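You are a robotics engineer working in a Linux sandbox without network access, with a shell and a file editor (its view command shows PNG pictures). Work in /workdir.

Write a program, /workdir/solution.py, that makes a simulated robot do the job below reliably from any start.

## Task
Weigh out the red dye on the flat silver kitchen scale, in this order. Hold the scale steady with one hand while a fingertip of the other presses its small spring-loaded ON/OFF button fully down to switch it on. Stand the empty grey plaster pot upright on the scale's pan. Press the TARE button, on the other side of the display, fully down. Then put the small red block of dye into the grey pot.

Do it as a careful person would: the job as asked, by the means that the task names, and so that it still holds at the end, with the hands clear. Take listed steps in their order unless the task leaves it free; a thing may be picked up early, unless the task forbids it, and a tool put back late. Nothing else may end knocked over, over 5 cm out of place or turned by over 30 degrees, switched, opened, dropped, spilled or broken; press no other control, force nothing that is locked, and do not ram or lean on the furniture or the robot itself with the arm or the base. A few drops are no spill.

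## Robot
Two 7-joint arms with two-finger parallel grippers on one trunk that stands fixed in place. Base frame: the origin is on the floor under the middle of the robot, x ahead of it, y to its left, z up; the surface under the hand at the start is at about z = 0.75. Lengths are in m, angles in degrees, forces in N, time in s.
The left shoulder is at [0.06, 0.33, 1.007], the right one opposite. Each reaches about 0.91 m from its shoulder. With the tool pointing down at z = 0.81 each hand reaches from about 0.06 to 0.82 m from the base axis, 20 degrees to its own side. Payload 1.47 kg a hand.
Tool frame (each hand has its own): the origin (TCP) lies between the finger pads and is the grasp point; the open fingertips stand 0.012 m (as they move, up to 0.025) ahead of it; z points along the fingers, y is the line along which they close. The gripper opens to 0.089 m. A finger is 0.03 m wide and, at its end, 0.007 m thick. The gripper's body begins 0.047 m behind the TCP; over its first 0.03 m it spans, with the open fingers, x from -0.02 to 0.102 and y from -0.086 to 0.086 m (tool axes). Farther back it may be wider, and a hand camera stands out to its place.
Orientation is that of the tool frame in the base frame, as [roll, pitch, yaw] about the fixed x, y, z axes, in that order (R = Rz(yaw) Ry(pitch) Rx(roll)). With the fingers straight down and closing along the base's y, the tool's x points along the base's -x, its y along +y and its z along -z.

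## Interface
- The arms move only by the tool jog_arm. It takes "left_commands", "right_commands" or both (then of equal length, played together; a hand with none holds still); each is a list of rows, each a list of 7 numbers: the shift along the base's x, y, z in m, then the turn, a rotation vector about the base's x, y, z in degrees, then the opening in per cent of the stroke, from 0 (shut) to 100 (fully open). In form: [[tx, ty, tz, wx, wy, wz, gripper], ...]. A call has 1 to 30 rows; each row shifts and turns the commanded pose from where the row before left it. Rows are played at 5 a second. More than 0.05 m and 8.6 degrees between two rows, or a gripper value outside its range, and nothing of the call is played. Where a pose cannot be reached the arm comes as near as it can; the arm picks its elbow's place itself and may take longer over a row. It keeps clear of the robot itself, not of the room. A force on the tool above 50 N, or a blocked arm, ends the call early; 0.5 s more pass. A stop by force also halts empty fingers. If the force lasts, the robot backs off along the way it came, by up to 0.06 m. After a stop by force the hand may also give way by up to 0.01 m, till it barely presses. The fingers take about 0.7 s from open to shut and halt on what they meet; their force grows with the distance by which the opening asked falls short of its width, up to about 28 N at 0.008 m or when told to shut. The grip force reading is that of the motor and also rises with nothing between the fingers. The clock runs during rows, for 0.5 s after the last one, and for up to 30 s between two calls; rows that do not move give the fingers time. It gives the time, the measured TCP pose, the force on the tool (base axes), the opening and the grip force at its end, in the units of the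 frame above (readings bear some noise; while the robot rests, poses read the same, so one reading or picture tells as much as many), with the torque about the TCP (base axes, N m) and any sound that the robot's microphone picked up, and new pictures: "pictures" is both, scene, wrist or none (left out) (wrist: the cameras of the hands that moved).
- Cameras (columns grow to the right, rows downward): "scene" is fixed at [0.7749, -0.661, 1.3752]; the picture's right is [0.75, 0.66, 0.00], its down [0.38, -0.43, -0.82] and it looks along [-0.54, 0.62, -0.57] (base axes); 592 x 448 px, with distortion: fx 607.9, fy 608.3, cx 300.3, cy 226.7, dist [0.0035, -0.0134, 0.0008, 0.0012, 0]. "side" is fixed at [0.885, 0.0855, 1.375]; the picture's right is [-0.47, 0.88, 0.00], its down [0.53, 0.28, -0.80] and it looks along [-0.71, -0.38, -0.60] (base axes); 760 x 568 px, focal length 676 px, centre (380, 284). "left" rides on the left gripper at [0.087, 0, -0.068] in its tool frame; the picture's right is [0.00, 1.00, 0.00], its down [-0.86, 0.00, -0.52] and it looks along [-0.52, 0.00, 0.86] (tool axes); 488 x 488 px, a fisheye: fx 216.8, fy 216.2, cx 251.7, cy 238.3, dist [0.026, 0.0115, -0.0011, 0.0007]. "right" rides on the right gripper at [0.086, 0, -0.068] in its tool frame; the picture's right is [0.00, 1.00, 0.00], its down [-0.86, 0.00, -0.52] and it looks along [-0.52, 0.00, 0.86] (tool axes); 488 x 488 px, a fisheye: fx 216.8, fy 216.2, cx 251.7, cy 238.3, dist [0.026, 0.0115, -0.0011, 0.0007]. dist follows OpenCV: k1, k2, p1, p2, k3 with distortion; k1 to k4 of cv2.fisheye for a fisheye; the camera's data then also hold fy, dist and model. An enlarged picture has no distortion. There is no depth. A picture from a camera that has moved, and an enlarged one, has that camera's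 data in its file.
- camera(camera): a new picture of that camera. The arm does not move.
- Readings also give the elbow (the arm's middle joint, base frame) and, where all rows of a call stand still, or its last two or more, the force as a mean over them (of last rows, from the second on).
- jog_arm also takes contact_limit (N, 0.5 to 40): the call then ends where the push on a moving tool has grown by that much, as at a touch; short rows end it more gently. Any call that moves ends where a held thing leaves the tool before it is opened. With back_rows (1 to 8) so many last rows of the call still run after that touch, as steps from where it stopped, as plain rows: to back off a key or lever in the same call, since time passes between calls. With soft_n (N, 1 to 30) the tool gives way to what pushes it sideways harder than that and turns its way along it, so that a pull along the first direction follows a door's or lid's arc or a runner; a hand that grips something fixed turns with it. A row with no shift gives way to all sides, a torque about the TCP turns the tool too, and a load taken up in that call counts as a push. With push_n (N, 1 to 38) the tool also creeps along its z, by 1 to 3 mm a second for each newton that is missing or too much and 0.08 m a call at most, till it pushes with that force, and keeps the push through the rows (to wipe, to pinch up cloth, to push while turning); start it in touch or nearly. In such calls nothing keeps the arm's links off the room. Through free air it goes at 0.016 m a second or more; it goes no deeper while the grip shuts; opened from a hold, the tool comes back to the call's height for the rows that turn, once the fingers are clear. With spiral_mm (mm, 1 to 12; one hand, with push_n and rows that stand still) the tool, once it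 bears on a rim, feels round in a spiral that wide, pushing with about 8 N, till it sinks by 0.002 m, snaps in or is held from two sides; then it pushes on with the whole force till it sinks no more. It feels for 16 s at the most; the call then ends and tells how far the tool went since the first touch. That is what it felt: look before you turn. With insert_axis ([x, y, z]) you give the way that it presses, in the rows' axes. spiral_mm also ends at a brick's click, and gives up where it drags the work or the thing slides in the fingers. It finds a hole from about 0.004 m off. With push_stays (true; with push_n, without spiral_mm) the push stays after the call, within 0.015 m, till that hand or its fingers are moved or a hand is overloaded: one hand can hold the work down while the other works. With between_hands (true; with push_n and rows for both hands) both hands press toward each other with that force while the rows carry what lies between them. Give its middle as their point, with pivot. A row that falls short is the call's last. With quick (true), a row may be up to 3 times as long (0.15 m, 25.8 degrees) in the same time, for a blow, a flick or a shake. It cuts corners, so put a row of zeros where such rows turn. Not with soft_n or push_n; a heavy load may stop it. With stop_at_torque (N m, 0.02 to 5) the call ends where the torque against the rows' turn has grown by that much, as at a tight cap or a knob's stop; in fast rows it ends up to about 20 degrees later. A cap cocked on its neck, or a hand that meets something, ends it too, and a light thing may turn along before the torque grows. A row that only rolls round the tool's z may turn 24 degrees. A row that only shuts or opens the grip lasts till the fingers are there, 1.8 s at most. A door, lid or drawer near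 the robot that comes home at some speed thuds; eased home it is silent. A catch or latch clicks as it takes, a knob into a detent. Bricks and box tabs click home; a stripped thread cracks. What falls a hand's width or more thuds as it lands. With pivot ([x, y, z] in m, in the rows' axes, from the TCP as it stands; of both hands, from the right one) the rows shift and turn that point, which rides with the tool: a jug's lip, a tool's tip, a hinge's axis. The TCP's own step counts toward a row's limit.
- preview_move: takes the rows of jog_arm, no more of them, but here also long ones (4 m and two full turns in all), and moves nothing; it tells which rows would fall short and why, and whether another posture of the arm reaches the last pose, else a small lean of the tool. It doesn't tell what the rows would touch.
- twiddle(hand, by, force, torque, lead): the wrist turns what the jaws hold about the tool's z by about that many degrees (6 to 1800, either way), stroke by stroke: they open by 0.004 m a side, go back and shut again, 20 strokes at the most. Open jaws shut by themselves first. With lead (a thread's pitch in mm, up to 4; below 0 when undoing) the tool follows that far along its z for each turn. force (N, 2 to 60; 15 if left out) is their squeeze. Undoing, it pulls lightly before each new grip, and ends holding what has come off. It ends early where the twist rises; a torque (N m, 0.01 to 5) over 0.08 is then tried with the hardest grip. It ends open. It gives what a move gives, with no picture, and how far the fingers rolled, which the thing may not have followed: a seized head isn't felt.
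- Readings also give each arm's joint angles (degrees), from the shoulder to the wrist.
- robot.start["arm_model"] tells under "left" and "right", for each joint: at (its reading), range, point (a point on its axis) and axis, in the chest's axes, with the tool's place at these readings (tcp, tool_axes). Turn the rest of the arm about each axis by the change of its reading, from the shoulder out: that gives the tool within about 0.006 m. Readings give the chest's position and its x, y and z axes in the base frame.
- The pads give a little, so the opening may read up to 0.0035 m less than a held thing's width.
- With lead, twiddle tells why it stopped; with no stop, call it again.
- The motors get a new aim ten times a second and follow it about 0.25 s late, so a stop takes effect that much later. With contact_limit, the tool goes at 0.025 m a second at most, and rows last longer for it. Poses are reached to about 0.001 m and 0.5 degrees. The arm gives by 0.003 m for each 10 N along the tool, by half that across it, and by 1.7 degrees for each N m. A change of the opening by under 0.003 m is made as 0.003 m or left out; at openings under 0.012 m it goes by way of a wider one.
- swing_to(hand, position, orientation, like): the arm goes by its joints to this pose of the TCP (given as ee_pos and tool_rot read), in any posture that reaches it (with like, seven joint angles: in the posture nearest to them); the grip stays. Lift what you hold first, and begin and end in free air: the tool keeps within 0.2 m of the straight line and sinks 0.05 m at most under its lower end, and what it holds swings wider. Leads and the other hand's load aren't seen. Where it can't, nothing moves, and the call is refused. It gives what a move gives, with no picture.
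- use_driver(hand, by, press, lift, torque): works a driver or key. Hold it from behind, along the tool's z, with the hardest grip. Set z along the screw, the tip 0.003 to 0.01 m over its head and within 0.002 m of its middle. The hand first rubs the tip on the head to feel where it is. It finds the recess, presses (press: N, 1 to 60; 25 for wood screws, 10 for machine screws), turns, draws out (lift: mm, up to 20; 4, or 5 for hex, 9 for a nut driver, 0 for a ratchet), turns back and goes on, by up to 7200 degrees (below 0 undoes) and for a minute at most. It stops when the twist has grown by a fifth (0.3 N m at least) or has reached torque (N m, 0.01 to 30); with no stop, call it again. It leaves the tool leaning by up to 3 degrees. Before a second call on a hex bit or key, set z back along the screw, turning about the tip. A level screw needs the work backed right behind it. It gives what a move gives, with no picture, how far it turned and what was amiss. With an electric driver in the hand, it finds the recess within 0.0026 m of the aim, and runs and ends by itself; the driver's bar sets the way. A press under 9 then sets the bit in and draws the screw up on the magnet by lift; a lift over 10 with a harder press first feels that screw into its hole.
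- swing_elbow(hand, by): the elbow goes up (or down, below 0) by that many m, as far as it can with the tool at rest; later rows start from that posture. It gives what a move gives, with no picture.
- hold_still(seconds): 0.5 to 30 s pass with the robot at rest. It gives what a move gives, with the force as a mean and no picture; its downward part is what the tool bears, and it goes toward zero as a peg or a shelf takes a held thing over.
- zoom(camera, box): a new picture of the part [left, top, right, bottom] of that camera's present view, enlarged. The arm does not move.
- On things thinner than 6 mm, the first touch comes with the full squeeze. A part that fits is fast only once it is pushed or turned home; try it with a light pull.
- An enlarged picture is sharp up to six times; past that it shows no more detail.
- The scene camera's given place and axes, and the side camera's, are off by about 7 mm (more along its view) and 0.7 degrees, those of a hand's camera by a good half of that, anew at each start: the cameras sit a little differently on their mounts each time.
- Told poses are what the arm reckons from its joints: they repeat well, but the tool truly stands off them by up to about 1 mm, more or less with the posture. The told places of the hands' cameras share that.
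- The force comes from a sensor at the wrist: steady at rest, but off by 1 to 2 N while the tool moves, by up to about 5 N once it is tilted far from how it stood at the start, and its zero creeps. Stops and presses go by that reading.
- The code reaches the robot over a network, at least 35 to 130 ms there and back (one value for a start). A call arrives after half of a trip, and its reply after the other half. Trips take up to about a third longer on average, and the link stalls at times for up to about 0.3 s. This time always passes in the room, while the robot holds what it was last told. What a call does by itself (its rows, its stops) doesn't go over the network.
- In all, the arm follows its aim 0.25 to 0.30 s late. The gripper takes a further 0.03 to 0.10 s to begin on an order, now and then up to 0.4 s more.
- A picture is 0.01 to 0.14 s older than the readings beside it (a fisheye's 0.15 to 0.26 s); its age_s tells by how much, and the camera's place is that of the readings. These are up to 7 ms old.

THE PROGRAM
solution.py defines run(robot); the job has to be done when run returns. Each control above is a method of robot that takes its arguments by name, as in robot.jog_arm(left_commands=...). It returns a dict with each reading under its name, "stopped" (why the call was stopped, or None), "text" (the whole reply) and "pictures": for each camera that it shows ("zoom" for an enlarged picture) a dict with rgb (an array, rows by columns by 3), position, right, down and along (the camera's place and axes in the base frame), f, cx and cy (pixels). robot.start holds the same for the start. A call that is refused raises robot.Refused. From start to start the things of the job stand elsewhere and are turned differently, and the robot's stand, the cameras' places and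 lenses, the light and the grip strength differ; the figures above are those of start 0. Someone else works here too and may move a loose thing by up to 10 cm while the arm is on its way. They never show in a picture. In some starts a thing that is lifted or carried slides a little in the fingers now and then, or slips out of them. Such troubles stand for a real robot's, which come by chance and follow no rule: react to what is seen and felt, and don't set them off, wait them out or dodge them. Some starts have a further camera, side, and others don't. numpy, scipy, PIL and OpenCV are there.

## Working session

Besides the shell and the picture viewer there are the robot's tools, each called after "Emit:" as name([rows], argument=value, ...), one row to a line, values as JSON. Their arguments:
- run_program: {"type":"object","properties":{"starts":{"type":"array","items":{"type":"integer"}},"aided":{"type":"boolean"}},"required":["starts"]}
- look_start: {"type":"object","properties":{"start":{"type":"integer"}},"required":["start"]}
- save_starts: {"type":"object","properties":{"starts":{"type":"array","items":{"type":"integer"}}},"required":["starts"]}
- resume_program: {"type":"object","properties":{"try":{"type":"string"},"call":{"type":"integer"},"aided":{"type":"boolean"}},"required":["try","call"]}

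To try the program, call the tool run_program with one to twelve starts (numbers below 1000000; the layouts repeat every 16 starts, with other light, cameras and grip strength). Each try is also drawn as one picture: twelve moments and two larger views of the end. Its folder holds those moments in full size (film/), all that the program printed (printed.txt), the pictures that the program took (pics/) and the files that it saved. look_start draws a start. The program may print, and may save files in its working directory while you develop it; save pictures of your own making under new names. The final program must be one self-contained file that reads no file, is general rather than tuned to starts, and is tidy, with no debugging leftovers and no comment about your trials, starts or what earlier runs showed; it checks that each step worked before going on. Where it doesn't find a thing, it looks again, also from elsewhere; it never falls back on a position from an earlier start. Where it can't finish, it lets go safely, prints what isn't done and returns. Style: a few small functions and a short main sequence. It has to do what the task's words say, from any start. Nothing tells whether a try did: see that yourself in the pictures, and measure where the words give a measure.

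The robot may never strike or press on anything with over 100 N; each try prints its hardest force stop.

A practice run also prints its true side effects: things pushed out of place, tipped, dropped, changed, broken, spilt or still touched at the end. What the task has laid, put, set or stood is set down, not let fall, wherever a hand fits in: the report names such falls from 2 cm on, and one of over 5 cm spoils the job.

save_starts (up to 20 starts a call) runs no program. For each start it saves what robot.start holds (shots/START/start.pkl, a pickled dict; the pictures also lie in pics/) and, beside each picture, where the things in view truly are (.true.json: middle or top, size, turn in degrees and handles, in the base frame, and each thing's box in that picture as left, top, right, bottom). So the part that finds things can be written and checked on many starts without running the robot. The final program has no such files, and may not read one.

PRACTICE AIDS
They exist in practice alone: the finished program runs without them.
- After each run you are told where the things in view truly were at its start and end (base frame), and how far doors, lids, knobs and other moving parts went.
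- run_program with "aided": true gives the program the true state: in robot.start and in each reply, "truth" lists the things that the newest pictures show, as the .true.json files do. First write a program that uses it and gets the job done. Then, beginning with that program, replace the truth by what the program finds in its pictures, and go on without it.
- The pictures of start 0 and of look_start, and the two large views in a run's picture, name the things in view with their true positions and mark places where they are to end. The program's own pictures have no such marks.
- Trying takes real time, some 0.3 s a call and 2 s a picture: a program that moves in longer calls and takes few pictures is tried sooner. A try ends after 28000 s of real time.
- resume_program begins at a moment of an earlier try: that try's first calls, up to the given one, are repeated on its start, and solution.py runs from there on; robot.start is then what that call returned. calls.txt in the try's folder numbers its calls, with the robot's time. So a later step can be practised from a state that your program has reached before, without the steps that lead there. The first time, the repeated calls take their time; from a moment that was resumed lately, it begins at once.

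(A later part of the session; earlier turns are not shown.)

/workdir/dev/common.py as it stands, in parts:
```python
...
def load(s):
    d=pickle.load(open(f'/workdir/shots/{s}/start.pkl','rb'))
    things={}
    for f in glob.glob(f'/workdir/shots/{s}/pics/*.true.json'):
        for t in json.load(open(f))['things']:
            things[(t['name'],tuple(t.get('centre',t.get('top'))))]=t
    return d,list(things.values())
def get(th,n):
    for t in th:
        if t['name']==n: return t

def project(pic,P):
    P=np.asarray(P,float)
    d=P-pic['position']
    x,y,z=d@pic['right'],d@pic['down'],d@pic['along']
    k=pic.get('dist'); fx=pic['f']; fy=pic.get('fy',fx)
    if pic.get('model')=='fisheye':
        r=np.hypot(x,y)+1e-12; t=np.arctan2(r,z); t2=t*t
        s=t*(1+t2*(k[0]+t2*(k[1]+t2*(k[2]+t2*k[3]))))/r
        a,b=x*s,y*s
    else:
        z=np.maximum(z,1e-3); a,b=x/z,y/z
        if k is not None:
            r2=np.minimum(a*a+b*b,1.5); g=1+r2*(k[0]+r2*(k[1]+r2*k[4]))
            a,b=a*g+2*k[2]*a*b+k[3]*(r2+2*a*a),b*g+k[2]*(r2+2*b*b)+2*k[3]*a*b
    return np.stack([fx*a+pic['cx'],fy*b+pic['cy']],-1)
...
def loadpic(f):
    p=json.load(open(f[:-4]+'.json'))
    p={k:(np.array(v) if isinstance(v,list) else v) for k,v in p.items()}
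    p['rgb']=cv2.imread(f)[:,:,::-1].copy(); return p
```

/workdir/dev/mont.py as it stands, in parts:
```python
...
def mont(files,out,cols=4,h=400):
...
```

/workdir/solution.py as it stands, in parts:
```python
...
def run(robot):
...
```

View /workdir/dev/a.png

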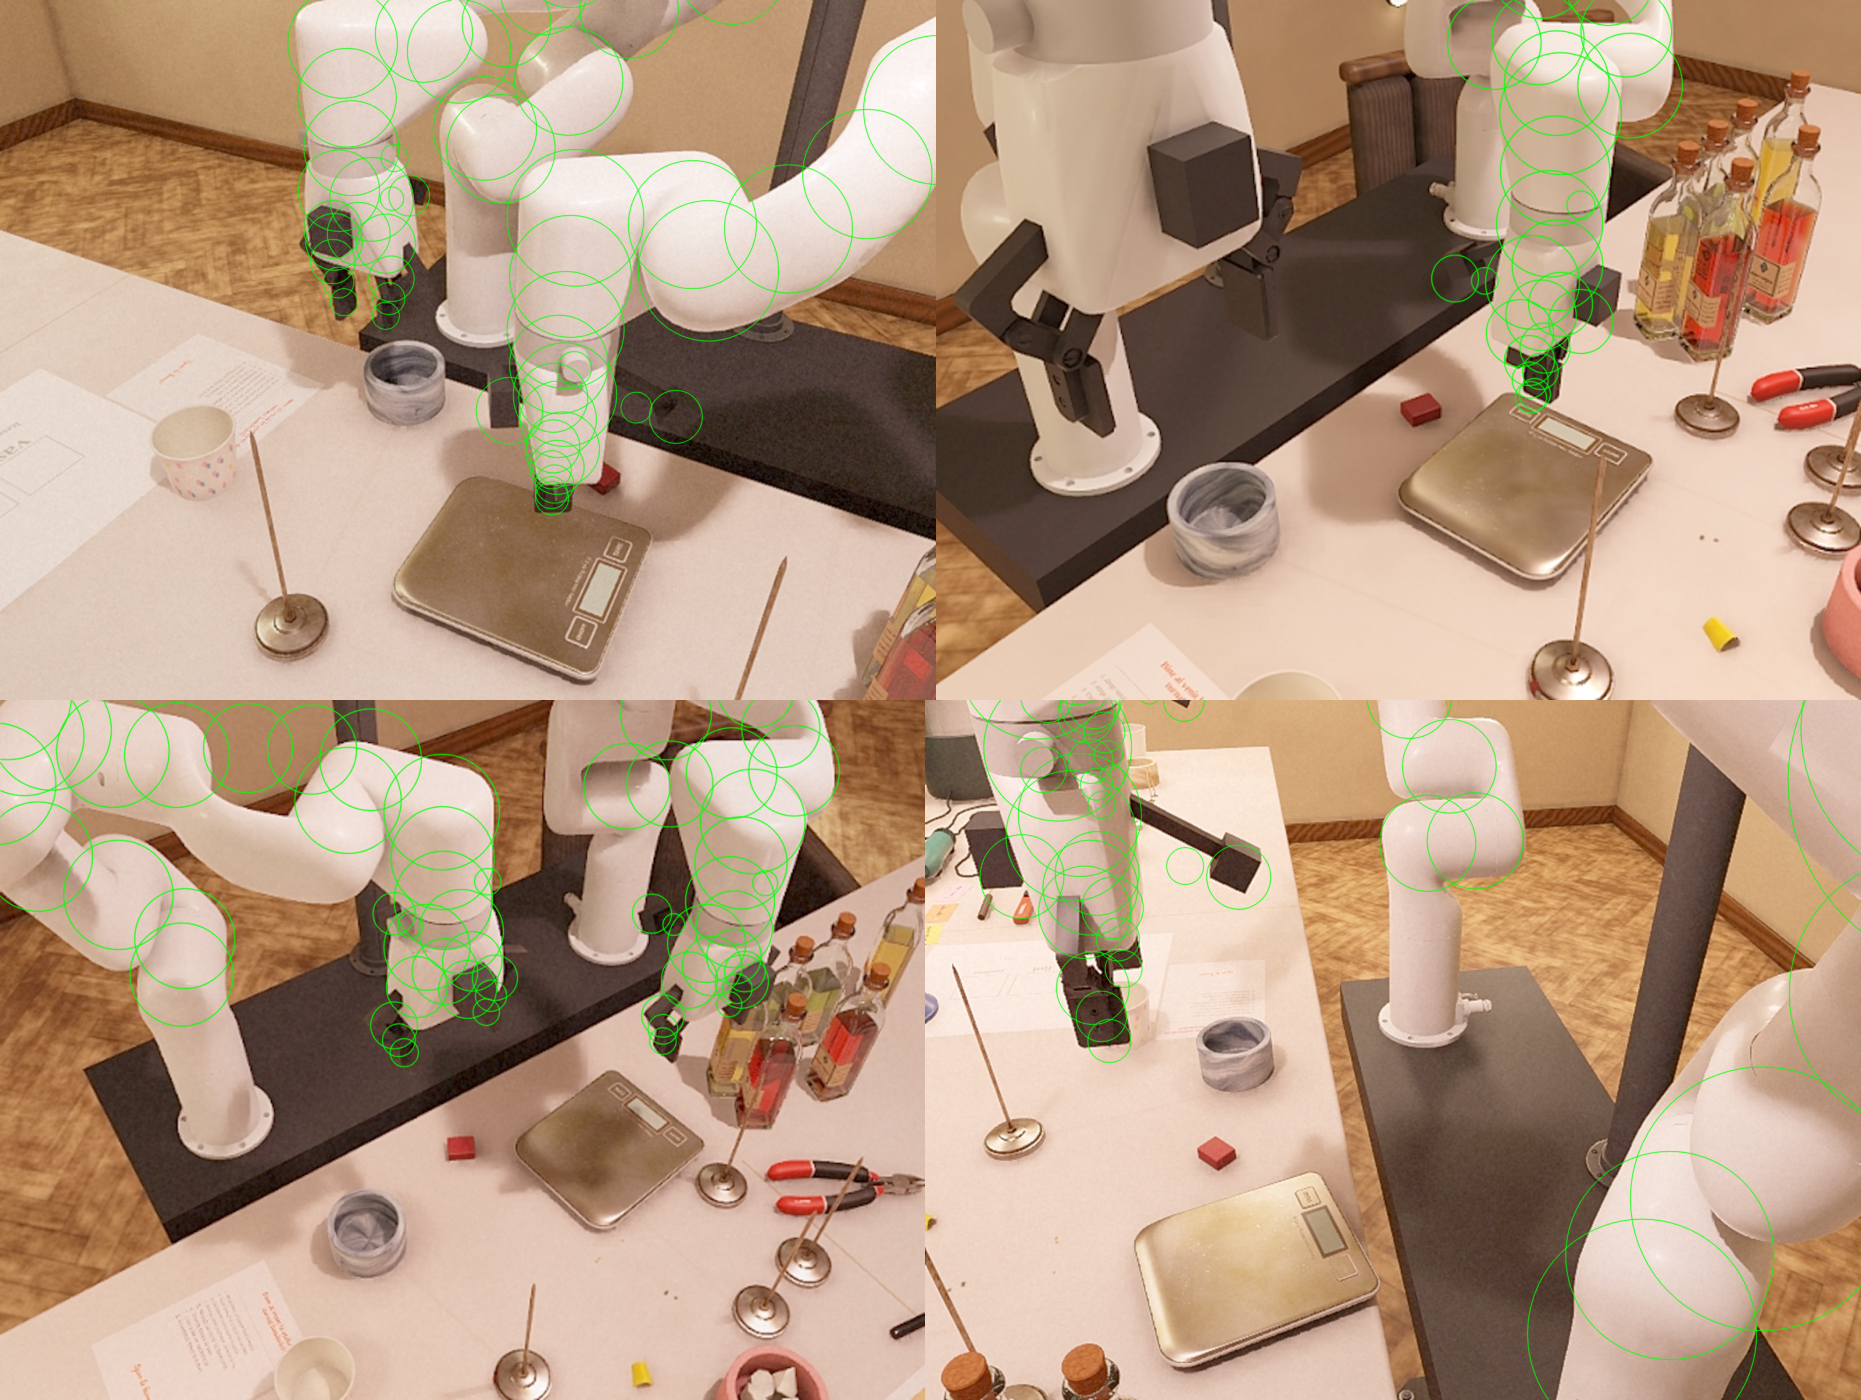

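```bash
cd /workdir/dev; cat > p0_head.py <<'E'
"""Weigh out the red dye: switch the scale on, stand the pot on it, tare, add the block."""
from dataclasses import dataclass, replace

import cv2
import numpy as np
from scipy import ndimage
from scipy.spatial.transform import Rotation

HANDS = {"left": 1, "right": -1}      # each hand and the sign of y on its side
UP = np.array([0.0, 0.0, 1.0])

# Sizes in m. In the scale's own frame the display lies toward -y.
TABLE = 0.75
CLUTTER_HEIGHT = 0.235                # allowed for upright things such as bottles and spikes
SCALE_HALF, SCALE_HEIGHT = (0.085, 0.0975), 0.018
DISPLAY, DISPLAY_HALF = (0.0, -0.0745), (0.027, 0.0105)
POWER, TARE, BUTTON_HALF, BUTTON_HEIGHT = (-0.049, -0.0745), (0.049, -0.0745), (0.0125, 0.01), 0.002
PAN, PAN_HALF = (0.0, 0.012), (0.072, 0.058)
POT_RADIUS, POT_WALL, POT_HEIGHT, POT_FLOOR = 0.046, 0.009, 0.054, 0.011
BLOCK = (0.035, 0.028, 0.016)


def turn(degrees):
    """Rotation matrices about the vertical."""
    return Rotation.from_rotvec(np.multiply.outer(np.radians(degrees), UP)).as_matrix()


def box_distance(u, v, half, corner=0.0):
    """Signed distance to the outline of a rounded box."""
    du, dv = np.abs(u) - half[0] + corner, np.abs(v) - half[1] + corner
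    return np.hypot(np.maximum(du, 0), np.maximum(dv, 0)) + np.minimum(np.maximum(du, dv), 0) - corner


@dataclass
class Thing:
    """A thing as seen: the middle of its top, its turn and how well it matched."""
    top: np.ndarray
    yaw: float = 0.0
    score: float = 0.0

    def at(self, spot, lift=0.0):
        return self.top + turn(self.yaw) @ [spot[0], spot[1], lift]

    def local(self, points):
        offset = (points - self.top) @ turn(self.yaw)
        return offset[..., 0], offset[..., 1]


E
cat > p1_arm.py <<'E'
# ---------------------------------------------------------------- arm model

# Spheres that cover the robot: the hand's in the tool frame as x, y, z, radius; a finger's as
# offset from its pad, z, radius; the forearm's as way back from the wrist, way outward, radius.
HAND_SPHERES = [(0, 0.032, -0.07, 0.028), (0, -0.032, -0.07, 0.028), (0, 0, -0.075, 0.03),
                (0, 0.02, -0.115, 0.039), (0, -0.02, -0.115, 0.039), (-0.04, 0, -0.087, 0.03),
                (0.062, 0, -0.1, 0.014), (0.094, 0, -0.078, 0.021), (0, 0.045, -0.16, 0.014),
                (0, -0.045, -0.16, 0.014), (0, 0, -0.16, 0.042), (0, 0, -0.19, 0.042),
                (0, 0, -0.22, 0.042), (0, 0, -0.25, 0.046)]
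FINGER_SPHERES = [(0.003, 0.008, 0.014), (0.008, -0.012, 0.016), (0.013, -0.036, 0.022)]
FOREARM_SPHERES = [(0, 0, 0.044), (0, 0.062, 0.044), (0.05, 0.058, 0.039), (0.1, 0.045, 0.038),
                   (0.15, 0.015, 0.044), (0.2, 0, 0.047), (0.26, 0, 0.052)]


class Arm:
    """Kinematics and shape of one arm, for many postures (rows of joint angles) at once."""

    def __init__(self, start, hand):
        model, chest = start["arm_model"][hand], np.array(start["chest axes"])
        self.side = HANDS[hand]
        self.home = np.radians(model["at"])
        self.low, self.high = np.radians(model["range"]).T
        self.points = np.array(model["point"]) @ chest + start["chest position"]
        self.axes = np.array(model["axis"]) @ chest
        self.axes /= np.linalg.norm(self.axes, axis=1, keepdims=True)
        self.tcp = np.array(model["tcp"]) @ chest + start["chest position"]
        self.tool = Rotation.from_matrix((np.array(model["tool_axes"]) @ chest).T).as_matrix()

    def forward(self, q):
        """The tool's place and axes, and a point and the axis of every joint."""
        rot, shift, points, axes = np.tile(np.eye(3), (len(q), 1, 1)), 0.0, [], []
        for point, axis, angle in zip(self.points, self.axes, (q - self.home).T):
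            points.append(rot @ point + shift)
            axes.append(rot @ axis)
            rot = rot @ Rotation.from_rotvec(np.outer(angle, axis)).as_matrix()
            shift = points[-1] - rot @ point
        return rot @ self.tcp + shift, rot @ self.tool, np.stack(points, 1), np.stack(axes, 1)

    def spheres(self, q, width):
        """Centres (per posture) and radii of spheres that cover the arm, fingers first."""
        tcp, rot, points, axes = self.forward(q)
        fingers = [(0, s * (width / 2 + y), z, r) for y, z, r in FINGER_SPHERES for s in (1, -1)]
        hand, forearm = np.array(fingers + HAND_SPHERES), np.array(FOREARM_SPHERES)
        back, outward = self.side * axes[:, 4:5], self.side * axes[:, 5:6]
        centres = [tcp[:, None] + hand[:, :3] @ rot.transpose(0, 2, 1),
                   points[:, 5:6] + forearm[:, :1] * back + forearm[:, 1:2] * outward,
                   points[:, 3:4], (points[:, :1] + points[:, 2:3]) / 2, points[:, :1]]
        return np.concatenate(centres, 1), np.r_[hand[:, 3], forearm[:, 2], 0.09, 0.09, 0.09]


E
cat > p2_vis.py <<'E'
# ---------------------------------------------------------------- seeing

def level_grid(centre, half, step, yaw=0.0):
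    """Points of a level patch round centre; columns run along its x and rows along its y."""
    u, v = np.meshgrid(*(step * np.arange(-round(h / step), round(h / step) + 1) for h in half))
    return centre + np.stack([u, v, 0 * u], -1) @ turn(yaw).T


class View:
    """A picture that can be read at points of the base frame, with the robot masked out."""

    def __init__(self, picture, spheres=()):
        self.camera = picture
        self.rgb = cv2.GaussianBlur(picture["rgb"].astype(np.float32), (0, 0), 0.6)
        self.valid = np.ones(self.rgb.shape[:2], np.float32)
        if picture.get("model") == "fisheye":
            rows, columns = np.indices(self.valid.shape)
            down, right = (rows - picture["cy"]) / picture["f"], (columns - picture["cx"]) / picture["f"]
            self.valid[(down > 0.5) | (np.hypot(down, right) > 1.12)] = 0
        ball = Rotation.create_group("I").apply([0.2, 0.4, 0.9])
        for centre, radius in spheres:
            if (centre - picture["position"]) @ picture["along"] > 1.3 * radius:
                outline = self.pixels(centre + 1.3 * radius * ball).astype(np.int32)
                cv2.fillConvexPoly(self.valid, cv2.convexHull(outline), 0)

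    def pixels(self, points):
        camera, k = self.camera, self.camera.get("dist")
        x, y, z = ((points - camera["position"]) @ camera[axis] for axis in ("right", "down", "along"))
        if camera.get("model") == "fisheye":
            r = np.hypot(x, y) + 1e-9
            t = np.arctan2(r, z)
            gain = t * np.polyval([*k[::-1], 1], t * t) / r
            a, b = x * gain, y * gain
        else:
            a, b = x / np.maximum(z, 0.01), y / np.maximum(z, 0.01)
            if k is not None:
                r2 = np.minimum(a * a + b * b, 1.0)
                gain = np.polyval([k[4], k[1], k[0], 1], r2) + 2 * (k[2] * b + k[3] * a)
                a, b = a * gain + k[3] * r2, b * gain + k[2] * r2
        return np.stack([camera["f"] * a + camera["cx"], camera.get("fy", camera["f"]) * b + camera["cy"]], -1)

    def read(self, image, grid):
        return cv2.remap(image, self.pixels(grid).astype(np.float32), None, cv2.INTER_LINEAR)


def edge_directions(image, floor):
    """Each pixel's edge direction as a vector at twice its angle, fading where edges are weak."""
    dy, dx = np.gradient(np.atleast_3d(image), axis=(0, 1))
    xx, yy, xy = (cv2.GaussianBlur(p.mean(2), (0, 0), 0.7) for p in (dx * dx, dy * dy, dx * dy))
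    return np.dstack([xx - yy, 2 * xy]) / (xx + yy + floor ** 2)[..., None]


@dataclass
class Shape:
    """A flat pattern: outlines as (middle, half sizes, corner radius, weight). The first of them
    encloses a patch that is less red than its surroundings, by about tint, in the given channel."""
    outlines: list
    channel: int
    tint: float
    turns: bool

    def template(self, yaw, step):
        reach = max(np.hypot(*half) for _, half, _, _ in self.outlines) + 0.005
        u, v = Thing(np.zeros(3), yaw).local(level_grid(np.zeros(3), (reach, reach), step))
        distances = [box_distance(u - at[0], v - at[1], half, corner) for at, half, corner, _ in self.outlines]
        edges = 0
        for distance, (*_, weight) in zip(distances, self.outlines):
            band = np.exp(-(distance / step) ** 2)
            edges = edges + edge_directions(distance, 1e-6) * (weight * band / band.sum())[..., None]
        inside, around = distances[0] < 0, np.abs(distances[0] - 0.006) < 0.006
        return np.dstack([edges, inside / inside.sum() - around / around.sum()]).astype(np.float32)

    def features(self, view, grid):
        patch = np.log(view.read(view.rgb, grid) + 20)
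        seen = cv2.erode(view.read(view.valid, grid), np.ones((5, 5)))
        tint = (patch[..., self.channel] - patch[..., 0]) * seen
        size = (int(0.1 / np.linalg.norm(grid[0, 1] - grid[0, 0])),) * 2
        tint -= cv2.blur(tint, size) / (cv2.blur(seen, size) + 1e-3)
        return np.dstack([edge_directions(patch, 0.025), 0.5 * np.tanh(tint / self.tint)]) * seen[..., None], seen


SCALE_SHAPE = Shape([(DISPLAY, DISPLAY_HALF, 0, 0.25), ((0, 0), SCALE_HALF, 0.02, 0.55),
                     (POWER, BUTTON_HALF, 0.002, 0.1), (TARE, BUTTON_HALF, 0.002, 0.1)], 1, 0.1, True)
POT_SHAPE = Shape([((0, 0), (r, r), r, 0.5) for r in (POT_RADIUS, POT_RADIUS - POT_WALL)], 2, 0.15, False)


def match(views, shape, centre, half, step, yaws):
    """The best fit of a shape, at centre's height and within half of it, to all the views."""
    templates = [shape.template(yaw, step) for yaw in yaws]
    rim = len(templates[0]) // 2
    grid = level_grid(centre, np.add(half, rim * step), step)
    features, seen = (sum(part) for part in zip(*(shape.features(view, grid) for view in views)))
    features /= np.maximum(seen, max(1, len(views) / 2))[..., None]
    fits = []
    for yaw, template in zip(yaws, templates):
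        _, score, _, (column, row) = cv2.minMaxLoc(cv2.matchTemplate(features, template, cv2.TM_CCORR))
        fits.append(Thing(grid[row + rim, column + rim], yaw, score))
    return max(fits, key=lambda fit: fit.score)


E
cat > build.sh <<'E'
#!/bin/bash
cd /workdir/dev; cat p[0-9]_*.py > sol.py
E
chmod +x build.sh; ./build.sh
cat > tviews.py <<'E'
from common import load,get
import numpy as np, sol
from sol import *
def start_views(d,side=False):
    sp={}
    for h in HANDS:
        c,r=Arm(d,h).spheres(np.radians([d[h+'_joint angles']]),d[h+'_gripper_width']); sp[h]=list(zip(c[0],r))
    return {c:View(p,[s for h in HANDS if h!=c for s in sp[h]]) for c,p in d['pictures'].items() if side or c!='side'}
def tr(s):
    th=[t for k in (s%16,s%16+16,s%16+32) for t in load(k)[1]]
    return [get(th,n) for n in('kitchen scale','candle pot','block of candle dye')]
E
cat > t1.py <<'E'
from tviews import *
import time
np.set_printoptions(precision=0,suppress=True)
def second(views,shape,centre,half,step,yaws,true,tyaw):
    templates = [shape.template(yaw, step) for yaw in yaws]
    rim = len(templates[0]) // 2
    grid = level_grid(centre, np.add(half, rim * step), step)
    features, seen = (sum(part) for part in zip(*(shape.features(view, grid) for view in views)))
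    features /= np.maximum(seen, max(1, len(views) / 2))[..., None]
    g=grid[rim:-rim,rim:-rim]; near=np.linalg.norm(g[...,:2]-true[:2],axis=-1)<0.035; b=0
    for y,t in zip(yaws,templates):
        m=cv2.matchTemplate(features,t,cv2.TM_CCORR)
        if tyaw is None or abs((y-tyaw+180)%360-180)<25: m[near]=0
        b=max(b,m.max())
    return b
R=[]
for s in range(76):
    d,_=load(s); S,P,B=tr(s); V=list(start_views(d).values()); t=time.time()
    a=(V,SCALE_SHAPE,np.array([0.47,0,0.768]),(0.32,0.5),0.003,np.arange(0,360,5.))
    f=match(*a); f2=second(*a,np.array(S['centre']),S['yaw'])
    a=(V,POT_SHAPE,np.array([0.47,0,0.804]),(0.32,0.55),0.003,[0])
    p=match(*a); p2=second(*a,np.array(P['centre']),None)
    R.append([s,np.linalg.norm((f.top-S['centre'])[:2])*1000,(f.yaw-S['yaw']+180)%360-180,f.score*100,f2*100,np.linalg.norm((p.top-P['centre'])[:2])*1000,p.score*100,p2*100])
R=np.array(R); print(R[np.argsort(R[:,3]-R[:,4])][:8]); print(R[np.argsort(R[:,6]-R[:,7])][:8]); print(np.percentile(R,[0,50,100],axis=0))
E
time python3 t1.py
```

```text
Still running in the background as job /tmp/bash_jobs.1000/8957cf099dfc (pid 1890).
```

```bash
cd /workdir/dev; kill -- -$(cat /tmp/bash_jobs.1000/8957cf099dfc/pid); cat > t0.py <<'E'
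from tviews import *
import time,cProfile,pstats
d,_=load(0)
def f():
    V=list(start_views(d).values())
    print(match(V,SCALE_SHAPE,np.array([0.47,0,0.768]),(0.32,0.5),0.003,np.arange(0,360,5.)))
cProfile.run('f()','/tmp/p'); pstats.Stats('/tmp/p').sort_stats('tottime').print_stats(5)
E
timeout 100 python3 t0.py | tail -15; uptime
```

```text
Thu Dec 24 04:50:20 2026    /tmp/p

         36935 function calls (36932 primitive calls) in 4.131 seconds

   Ordered by: internal time
   List reduced from 198 to 5 due to restriction <5>

   ncalls  tottime  percall  cumtime  percall filename:lineno(function)
       72    3.436    0.048    3.436    0.048 {matchTemplate}
      876    0.088    0.000    0.088    0.000 {GaussianBlur}
       72    0.067    0.001    0.339    0.005 /workdir/dev/sol.py:160(template)
        3    0.061    0.020    0.083    0.028 /workdir/dev/sol.py:110(__init__)


 04:50:20 up 43 min,  0 users,  load average: 1.04, 0.90, 0.51
```

```bash
cd /workdir/dev; python3 - <<'E'
s=open('p2_vis.py').read()
i=s.index('def match(')
s=s[:i]+'''def score_maps(views, shape, centre, half, step, yaws):
    """For each yaw, how well the shape fits all the views at every point of a level patch."""
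    templates = [shape.template(yaw, step) for yaw in yaws]
    size = len(templates[0]) - 1
    grid = level_grid(centre, np.add(half, size / 2 * step), step)
    features, seen = (sum(part) for part in zip(*(shape.features(view, grid) for view in views)))
    features /= np.maximum(seen, max(1, len(views) / 2))[..., None]
    padded = [fft.next_fast_len(n) for n in seen.shape]
    spectrum = fft.rfft2(features, padded, (0, 1))
    maps = [fft.irfft2((spectrum * fft.rfft2(t, padded, (0, 1)).conj()).sum(2), padded) for t in templates]
    grid = grid[size // 2:-size // 2, size // 2:-size // 2]
    return np.array(maps)[:, :grid.shape[0], :grid.shape[1]], grid


def match(views, shape, centre, half, step, yaws):
    """The best fit of a shape at centre's height and within half of it."""
    scores, grid = score_maps(views, shape, centre, half, step, yaws)
    index, row, column = np.unravel_index(scores.argmax(), scores.shape)
    return Thing(grid[row, column], yaws[index], scores.max())


'''
open('p2_vis.py','w').write(s)
s=open('p0_head.py').read().replace('import ndimage','import fft, ndimage'); open('p0_head.py','w').write(s)
s=open('t1.py').read()
i=s.index('def second'); j=s.index('R=[]')
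s=s[:i]+'''def both(views,shape,centre,half,step,yaws,true,tyaw):
    sc,g=score_maps(views,shape,centre,half,step,yaws)
    i,r,c=np.unravel_index(sc.argmax(),sc.shape); f=Thing(g[r,c],yaws[i],sc.max())
    near=np.linalg.norm(g[...,:2]-true[:2],axis=-1)<0.035
    for y,m in zip(yaws,sc):
        if tyaw is None or abs((y-tyaw+180)%360-180)<25: m[near]=0
    return f,sc.max()
'''+s[j:]
s=s.replace('f=match(*a); f2=second(','f,f2=both(').replace('p=match(*a); p2=second(','p,p2=both(')
open('t1.py','w').write(s)
E
./build.sh; time timeout 500 python3 t1.py
```

```text
[[   4.  354. -170.   80.   80.    3.   92.   51.]
 [  15.  355.  -44.   75.   75.    6.   89.   61.]
 [  59.  353. -119.   72.   72.    4.   88.   49.]
 [  37.  185.  -88.   62.   62.    2.   88.   57.]
 [  73.  284.   57.   78.   78.    9.   91.   54.]
 [   8.    7.   -1.   74.   73.  525.   77.   77.]
 [  31.    4.    1.   77.   76.    4.   89.   57.]
 [  43.    6.    1.   74.   73.   10.   79.   44.]]
[[  0.   5.  -2.  81.  57. 549.  73.  73.]
 [  3.   9.   2.  99.  66. 312.  86.  86.]
 [  6.   6.   1.  85.  58. 568.  72.  72.]
 [  8.   7.  -1.  74.  73. 525.  77.  77.]
 [  9.   8.  -3.  74.  55. 522.  77.  77.]
 [ 60.  18.   3.  79.  55. 411.  86.  86.]
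 [ 72.   6.  -1.  84.  68. 522.  77.  77.]
 [  5.   6.   2.  57.  54.   4.  65.  65.]]
[[   0.    0. -170.   52.   42.    1.   51.   32.]
 [  38.    5.    0.   86.   67.    4.   86.   56.]
 [  75.  355.   57.  122.   83.  568.  108.   91.]]
real	1m29.664s
user	1m23.070s
sys	0m8.034s
```

```bash
cd /workdir/dev; cat > t2.py <<'E'
from tviews import *; from mont import mont
o=[]
for s in (4,3,37):
    d,_=load(s); V=list(start_views(d).values())
    for shape,z in((SCALE_SHAPE,0.768),(POT_SHAPE,0.804)):
        g=level_grid(np.array([0.47,0,z]),(0.4,0.6),0.003)
        f,seen=(sum(p) for p in zip(*(shape.features(v,g) for v in V))); f/=np.maximum(seen,1.5)[...,None]
        if z<0.8:
            o+= [(v.read(v.rgb,g)*v.read(v.valid,g)[...,None])[...,::-1].astype(np.uint8) for v in V]
            o.append(np.clip(128+200*f[...,[0,1,1]],0,255).astype(np.uint8))
        o.append(np.clip(128+250*f[...,[2,2,2]],0,255).astype(np.uint8))
mont(o,'a.png',6,400)
E
python3 t2.py
```

```text
(no output)
```

View /workdir/dev/a.png

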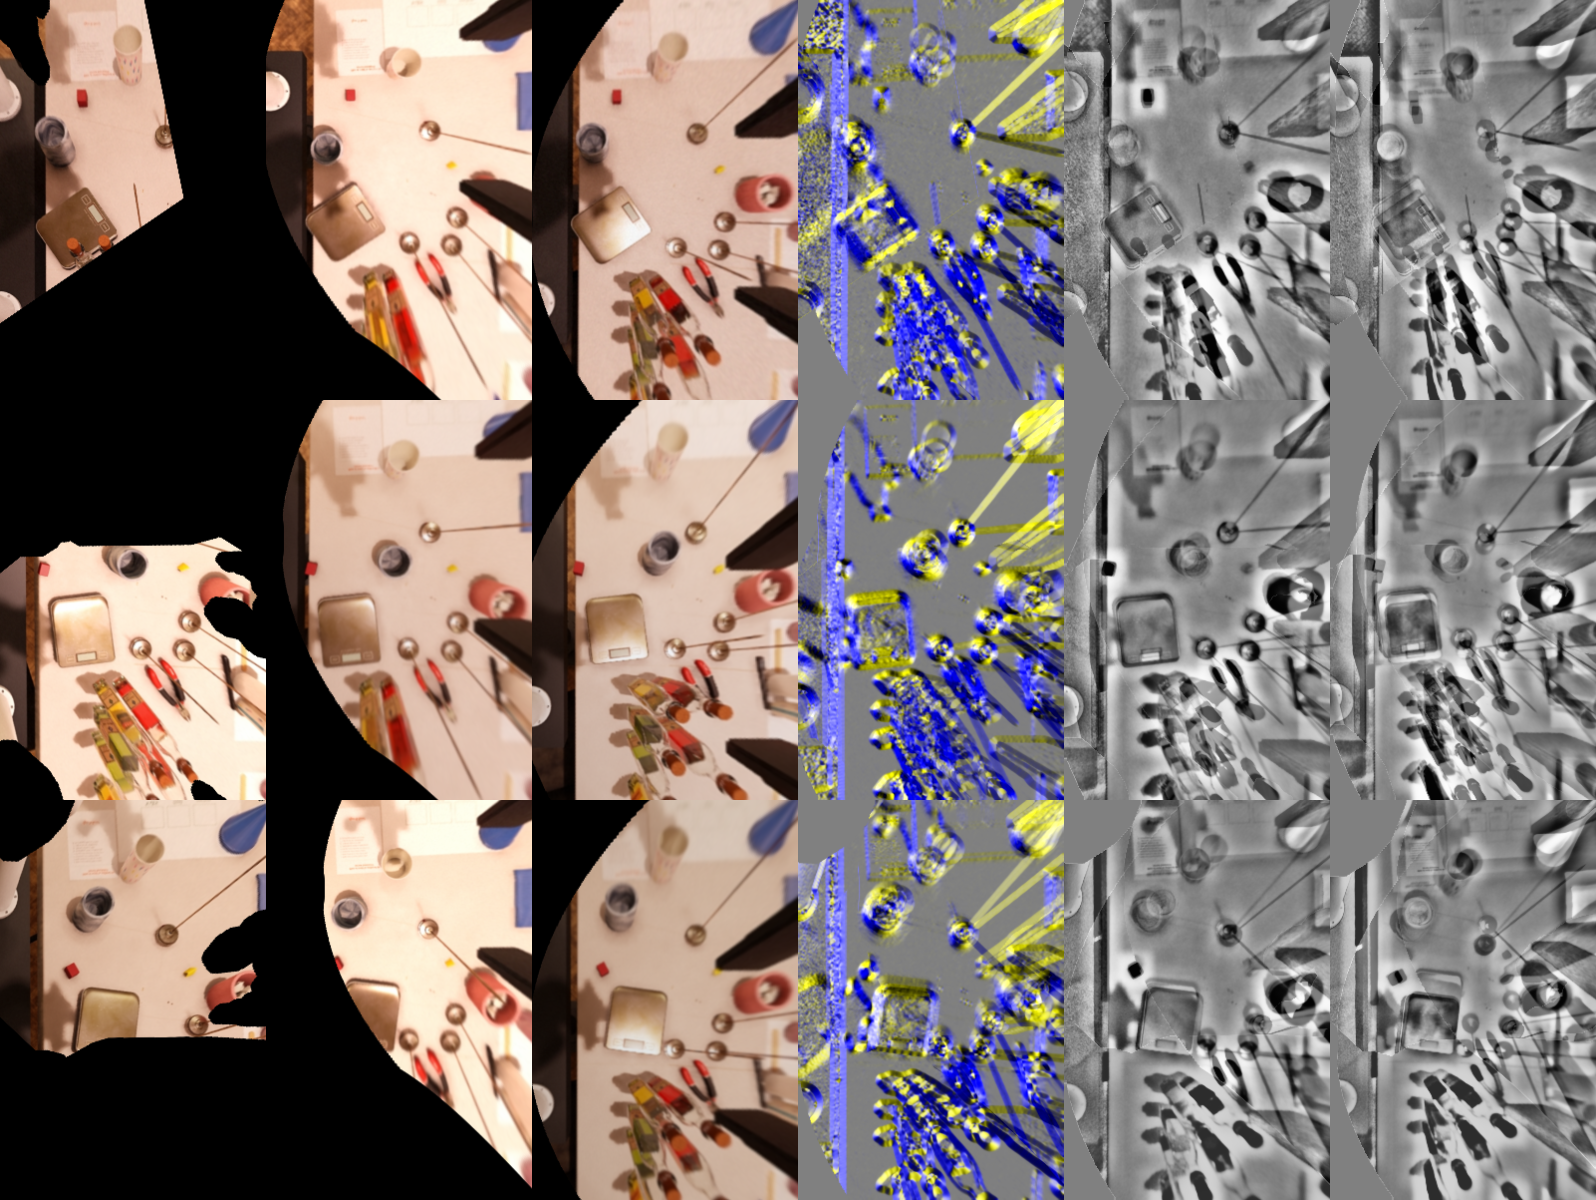

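```bash
cd /workdir/dev; cat > t3.py <<'E'
from tviews import *
np.set_printoptions(precision=2,suppress=True,linewidth=200)
R={}
def ch(c): c=np.log(np.asarray(c)+10); return np.stack([c[...,1],c[...,1]-c[...,0],c[...,2]-c[...,1]],-1)
for s in range(76):
    d,th=load(s); S,P,B=tr(s); sc=Thing(np.array([*S['centre'][:2],0.768]),S['yaw'])
    for c,v in start_views(d,True).items():
        def med(g):
            ok=v.read(v.valid,g)>0.99
            return np.median(ch(v.read(v.rgb,g)[ok]),0) if ok.mean()>0.9 else None
        g=level_grid(np.array([0.55,0,0.75]),(0.3,0.4),0.005); px=v.read(v.rgb,g)[v.read(v.valid,g)>0.99]
        px=px[px[:,1]>0.75*np.percentile(px[:,1],85)]; ref=np.median(ch(px),0)
        R.setdefault('ref abs',[]).append(ref)
        things={'pot':level_grid(np.array([*P['centre'][:2],0.804]),(0.03,0.03),0.002),'disp':level_grid(sc.at(DISPLAY),(0.015,0.003),0.001,sc.yaw),'pan':level_grid(sc.top,(0.05,0.05),0.002),'block':level_grid(np.array(B['centre']),(0.006,0.006),0.001)}
        C=get(th,'confetti paper cup')
        if C: things['cup']=level_grid(np.array([*C['centre'][:2],0.817]),(0.025,0.025),0.002)
        for n,g in things.items():
            m=med(g)
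            if m is not None and m[0]>3.5 or (n=='block' and m is not None): R.setdefault(n+' abs',[]).append(m); R.setdefault(n+' rel',[]).append(m-ref)
for n,r in R.items(): print(n,*np.percentile(r,[1,10,50,90,99],axis=0).T)
E
python3 t3.py
```

```text
ref abs [5.13 5.2  5.3  5.39 5.5 ] [-0.24 -0.2  -0.16 -0.12 -0.08] [-0.16 -0.14 -0.11 -0.07 -0.04]
pot abs [3.69 4.02 4.37 4.62 4.74] [-0.33 -0.26 -0.22 -0.18 -0.15] [-0.15 -0.1  -0.06 -0.01  0.04]
pot rel [-1.64 -1.32 -0.9  -0.74 -0.63] [-0.2  -0.1  -0.06 -0.03 -0.01] [-0.01  0.02  0.05  0.08  0.1 ]
disp abs [4.   4.47 5.09 5.3  5.52] [-0.51 -0.29 -0.15 -0.09 -0.02] [-0.53 -0.36 -0.19 -0.13 -0.02]
disp rel [-1.26 -0.82 -0.14 -0.06  0.16] [-0.32 -0.13  0.02  0.06  0.1 ] [-0.4  -0.25 -0.07 -0.04  0.1 ]
pan abs [3.76 4.03 4.49 5.21 5.39] [-0.59 -0.52 -0.4  -0.21 -0.12] [-0.64 -0.56 -0.42 -0.22 -0.14]
pan rel [-1.52 -1.26 -0.8  -0.11  0.04] [-0.42 -0.36 -0.23 -0.05  0.02] [-0.5  -0.45 -0.31 -0.11 -0.05]
block abs [2.97 3.28 3.89 4.41 4.8 ] [-1.68 -1.53 -1.29 -0.82 -0.45] [-0.25 -0.19 -0.12 -0.06  0.01]
block rel [-2.29 -2.03 -1.39 -0.9  -0.55] [-1.5  -1.37 -1.13 -0.68 -0.26] [-0.13 -0.07 -0.01  0.04  0.07]
cup abs [4.88 5.   5.17 5.3  5.43] [-0.29 -0.25 -0.2  -0.16 -0.11] [-0.32 -0.3  -0.23 -0.18 -0.16]
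cup rel [-0.39 -0.27 -0.11 -0.06 -0.02] [-0.13 -0.09 -0.03 -0.01  0.  ] [-0.2  -0.17 -0.11 -0.09 -0.07]
```

```bash
cd /workdir/dev; python3 - <<'E'
s=open('p2_vis.py').read()
s=s.replace('''                cv2.fillConvexPoly(self.valid, cv2.convexHull(outline), 0)
''','''                cv2.fillConvexPoly(self.valid, cv2.convexHull(outline), 0)
        self.tones = self.table_tones()

    def table_tones(self):
        """Brightness, green over red and blue over green, as logarithms relative to the table."""
        red, green, blue = np.log(self.rgb + 10).transpose(2, 0, 1)
        tones = np.dstack([green, green - red, blue - green])
        grid = level_grid(np.array([0.55, 0, TABLE]), (0.35, 0.5), 0.005)
        samples = self.read(tones, grid)[self.read(self.valid, grid) > 0.99]
        if not len(samples):
            samples = tones.reshape(-1, 3)
        return tones - np.median(samples[samples[:, 0] > np.percentile(samples[:, 0], 85) - 0.3], 0)
''')
i=s.index('@dataclass\nclass Shape'); j=s.index('def score_maps')
s=s[:i]+'''def ramp(values, zero, one):
    return np.clip((values - zero) / (one - zero), 0, 1)


def steel_paint(light, green, blue):
    return ramp(green - blue, 0.01, 0.05) * ramp(blue, -0.7, -0.5) * ramp(green, -0.55, -0.4)


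def plaster_paint(light, green, blue):
    return (ramp(light, -0.15, -0.35) * ramp(light, -2.0, -1.5) * ramp(blue, -0.08, -0.02)
            * ramp(blue, 0.3, 0.2) * ramp(green, -0.3, -0.18))


def dye_paint(light, green, blue):
    return ramp(green, -0.25, -0.6) * ramp(blue - 0.3 * green, -0.15, -0.05)


@dataclass
class Shape:
    """A flat pattern: outlines as (middle, half sizes, corner radius, weight), and a function
    that tells how like a pixel is to the paint inside the first of them."""
    outlines: list
    paint: object

    def template(self, yaw, step):
        reach = np.hypot(*self.outlines[0][1]) + 0.008
        u, v = Thing(np.zeros(3), yaw).local(level_grid(np.zeros(3), (reach, reach), step))
        distances = [box_distance(u - at[0], v - at[1], half, corner) for at, half, corner, _ in self.outlines]
        edges = 0
        for distance, (*_, weight) in zip(distances, self.outlines):
            band = np.exp(-(distance / step) ** 2)
            edges = edges + edge_directions(distance, 1e-6) * (weight * band / band.sum())[..., None]
        inside, around = distances[0] < 0, np.abs(distances[0] - 0.006) < 0.006
        return np.dstack([edges, inside / inside.sum() - 0.5 * around / around.sum()]).astype(np.float32)

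    def features(self, view, grid):
        seen = cv2.erode(view.read(view.valid, grid), np.ones((5, 5)))
        edges = edge_directions(np.log(view.read(view.rgb, grid) + 20), 0.025)
        paint = self.paint(*view.read(view.tones, grid).transpose(2, 0, 1))
        return np.dstack([edges, 0.5 * paint]) * seen[..., None], seen


SCALE_SHAPE = Shape([((0, 0), SCALE_HALF, 0.02, 0.5), (DISPLAY, DISPLAY_HALF, 0, 0.3),
                     (POWER, BUTTON_HALF, 0.002, 0.1), (TARE, BUTTON_HALF, 0.002, 0.1)], steel_paint)
POT_SHAPE = Shape([((0, 0), (r, r), r, 0.5) for r in (POT_RADIUS, POT_RADIUS - POT_WALL)], plaster_paint)


'''+s[j:]
open('p2_vis.py','w').write(s)
E
./build.sh; time timeout 500 python3 t1.py; python3 t2.py
```

```text
[[ 37.   5.  -3.  71.  70.   2. 107.  60.]
 [ 57.   5.  -3.  77.  75.   3.  92.  52.]
 [  9.   8.  -3.  58.  55.  10. 102.  68.]
 [ 21.   5.  -3.  83.  79.   5. 106.  53.]
 [ 32.   4.  -2.  74.  69.   3.  95.  52.]
 [ 15.  17.  -4.  68.  64.   6. 109.  53.]
 [ 73.   5.  -3.  72.  68.   6. 104.  48.]
 [ 60.  18.   3.  70.  64.   5. 103.  67.]]
[[ 5.  6.  2. 71. 62.  4. 79. 71.]
 [ 8.  7. -1. 71. 59.  0. 80. 66.]
 [ 6.  6.  1. 72. 62. 19. 81. 64.]
 [72.  6. -1. 81. 66.  9. 87. 65.]
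 [ 0.  5. -2. 88. 81. 10. 86. 62.]
 [56.  6. -1. 90. 76.  4. 82. 56.]
 [40.  3. -1. 77. 58.  3. 97. 64.]
 [33.  2.  1. 73. 67.  2. 90. 56.]]
[[  0.   0.  -4.  58.  55.   0.  79.  28.]
 [ 38.   5.  -1.  85.  70.   5. 102.  51.]
 [ 75.  19.   3. 102.  83.  19. 115.  71.]]
real	1m47.980s
user	1m37.742s
sys	0m12.616s
```

```bash
cd /workdir/dev; cat > t4.py <<'E'
from tviews import *; from mont import mont; from common import loadpic
def rect(pic,p,rpy,x=0.015,half=0.07):
    R=Rotation.from_euler('xyz',rpy,degrees=True).as_matrix()
    y,z=np.meshgrid(np.arange(-half,half,0.0002),np.arange(0.035,-0.05,-0.0002))
    g=np.array(p)+np.stack([x+0*y,y,z],-1)@R.T
    v=View(pic); im=v.read(v.rgb,g)[...,::-1]; im=(255*(im/255)**0.45).astype(np.uint8).copy()
    for k in range(0,im.shape[1],50): im[::4,k]=(0,255,0)
    for k in range(25,im.shape[0],50): im[k,::4]=(0,255,0)
    im[175,::2]=(0,0,255); im[::2,int(half/0.0002)]=(0,0,255)
    return im
o=[rect(loadpic('../runs/002_start0/pics/006_zoom.png'),[0.4194, -0.0795, 0.8697],[179.9, -0.1, 180.0]),rect(loadpic('../runs/002_start0/pics/011_right.png'),[0.3193, -0.3312, 0.92],[-179.8, 0.1, 179.8])]
for s,h in((0,'left'),(0,'right'),(2,'left'),(9,'right')):
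    d,_=load(s); o.append(rect(d['pictures'][h],d[h+'_ee_pos'],d[h+'_tool_rot']))
mont(o,'a.png',2,425)
E
python3 t4.py
```

```text
(no output)
```

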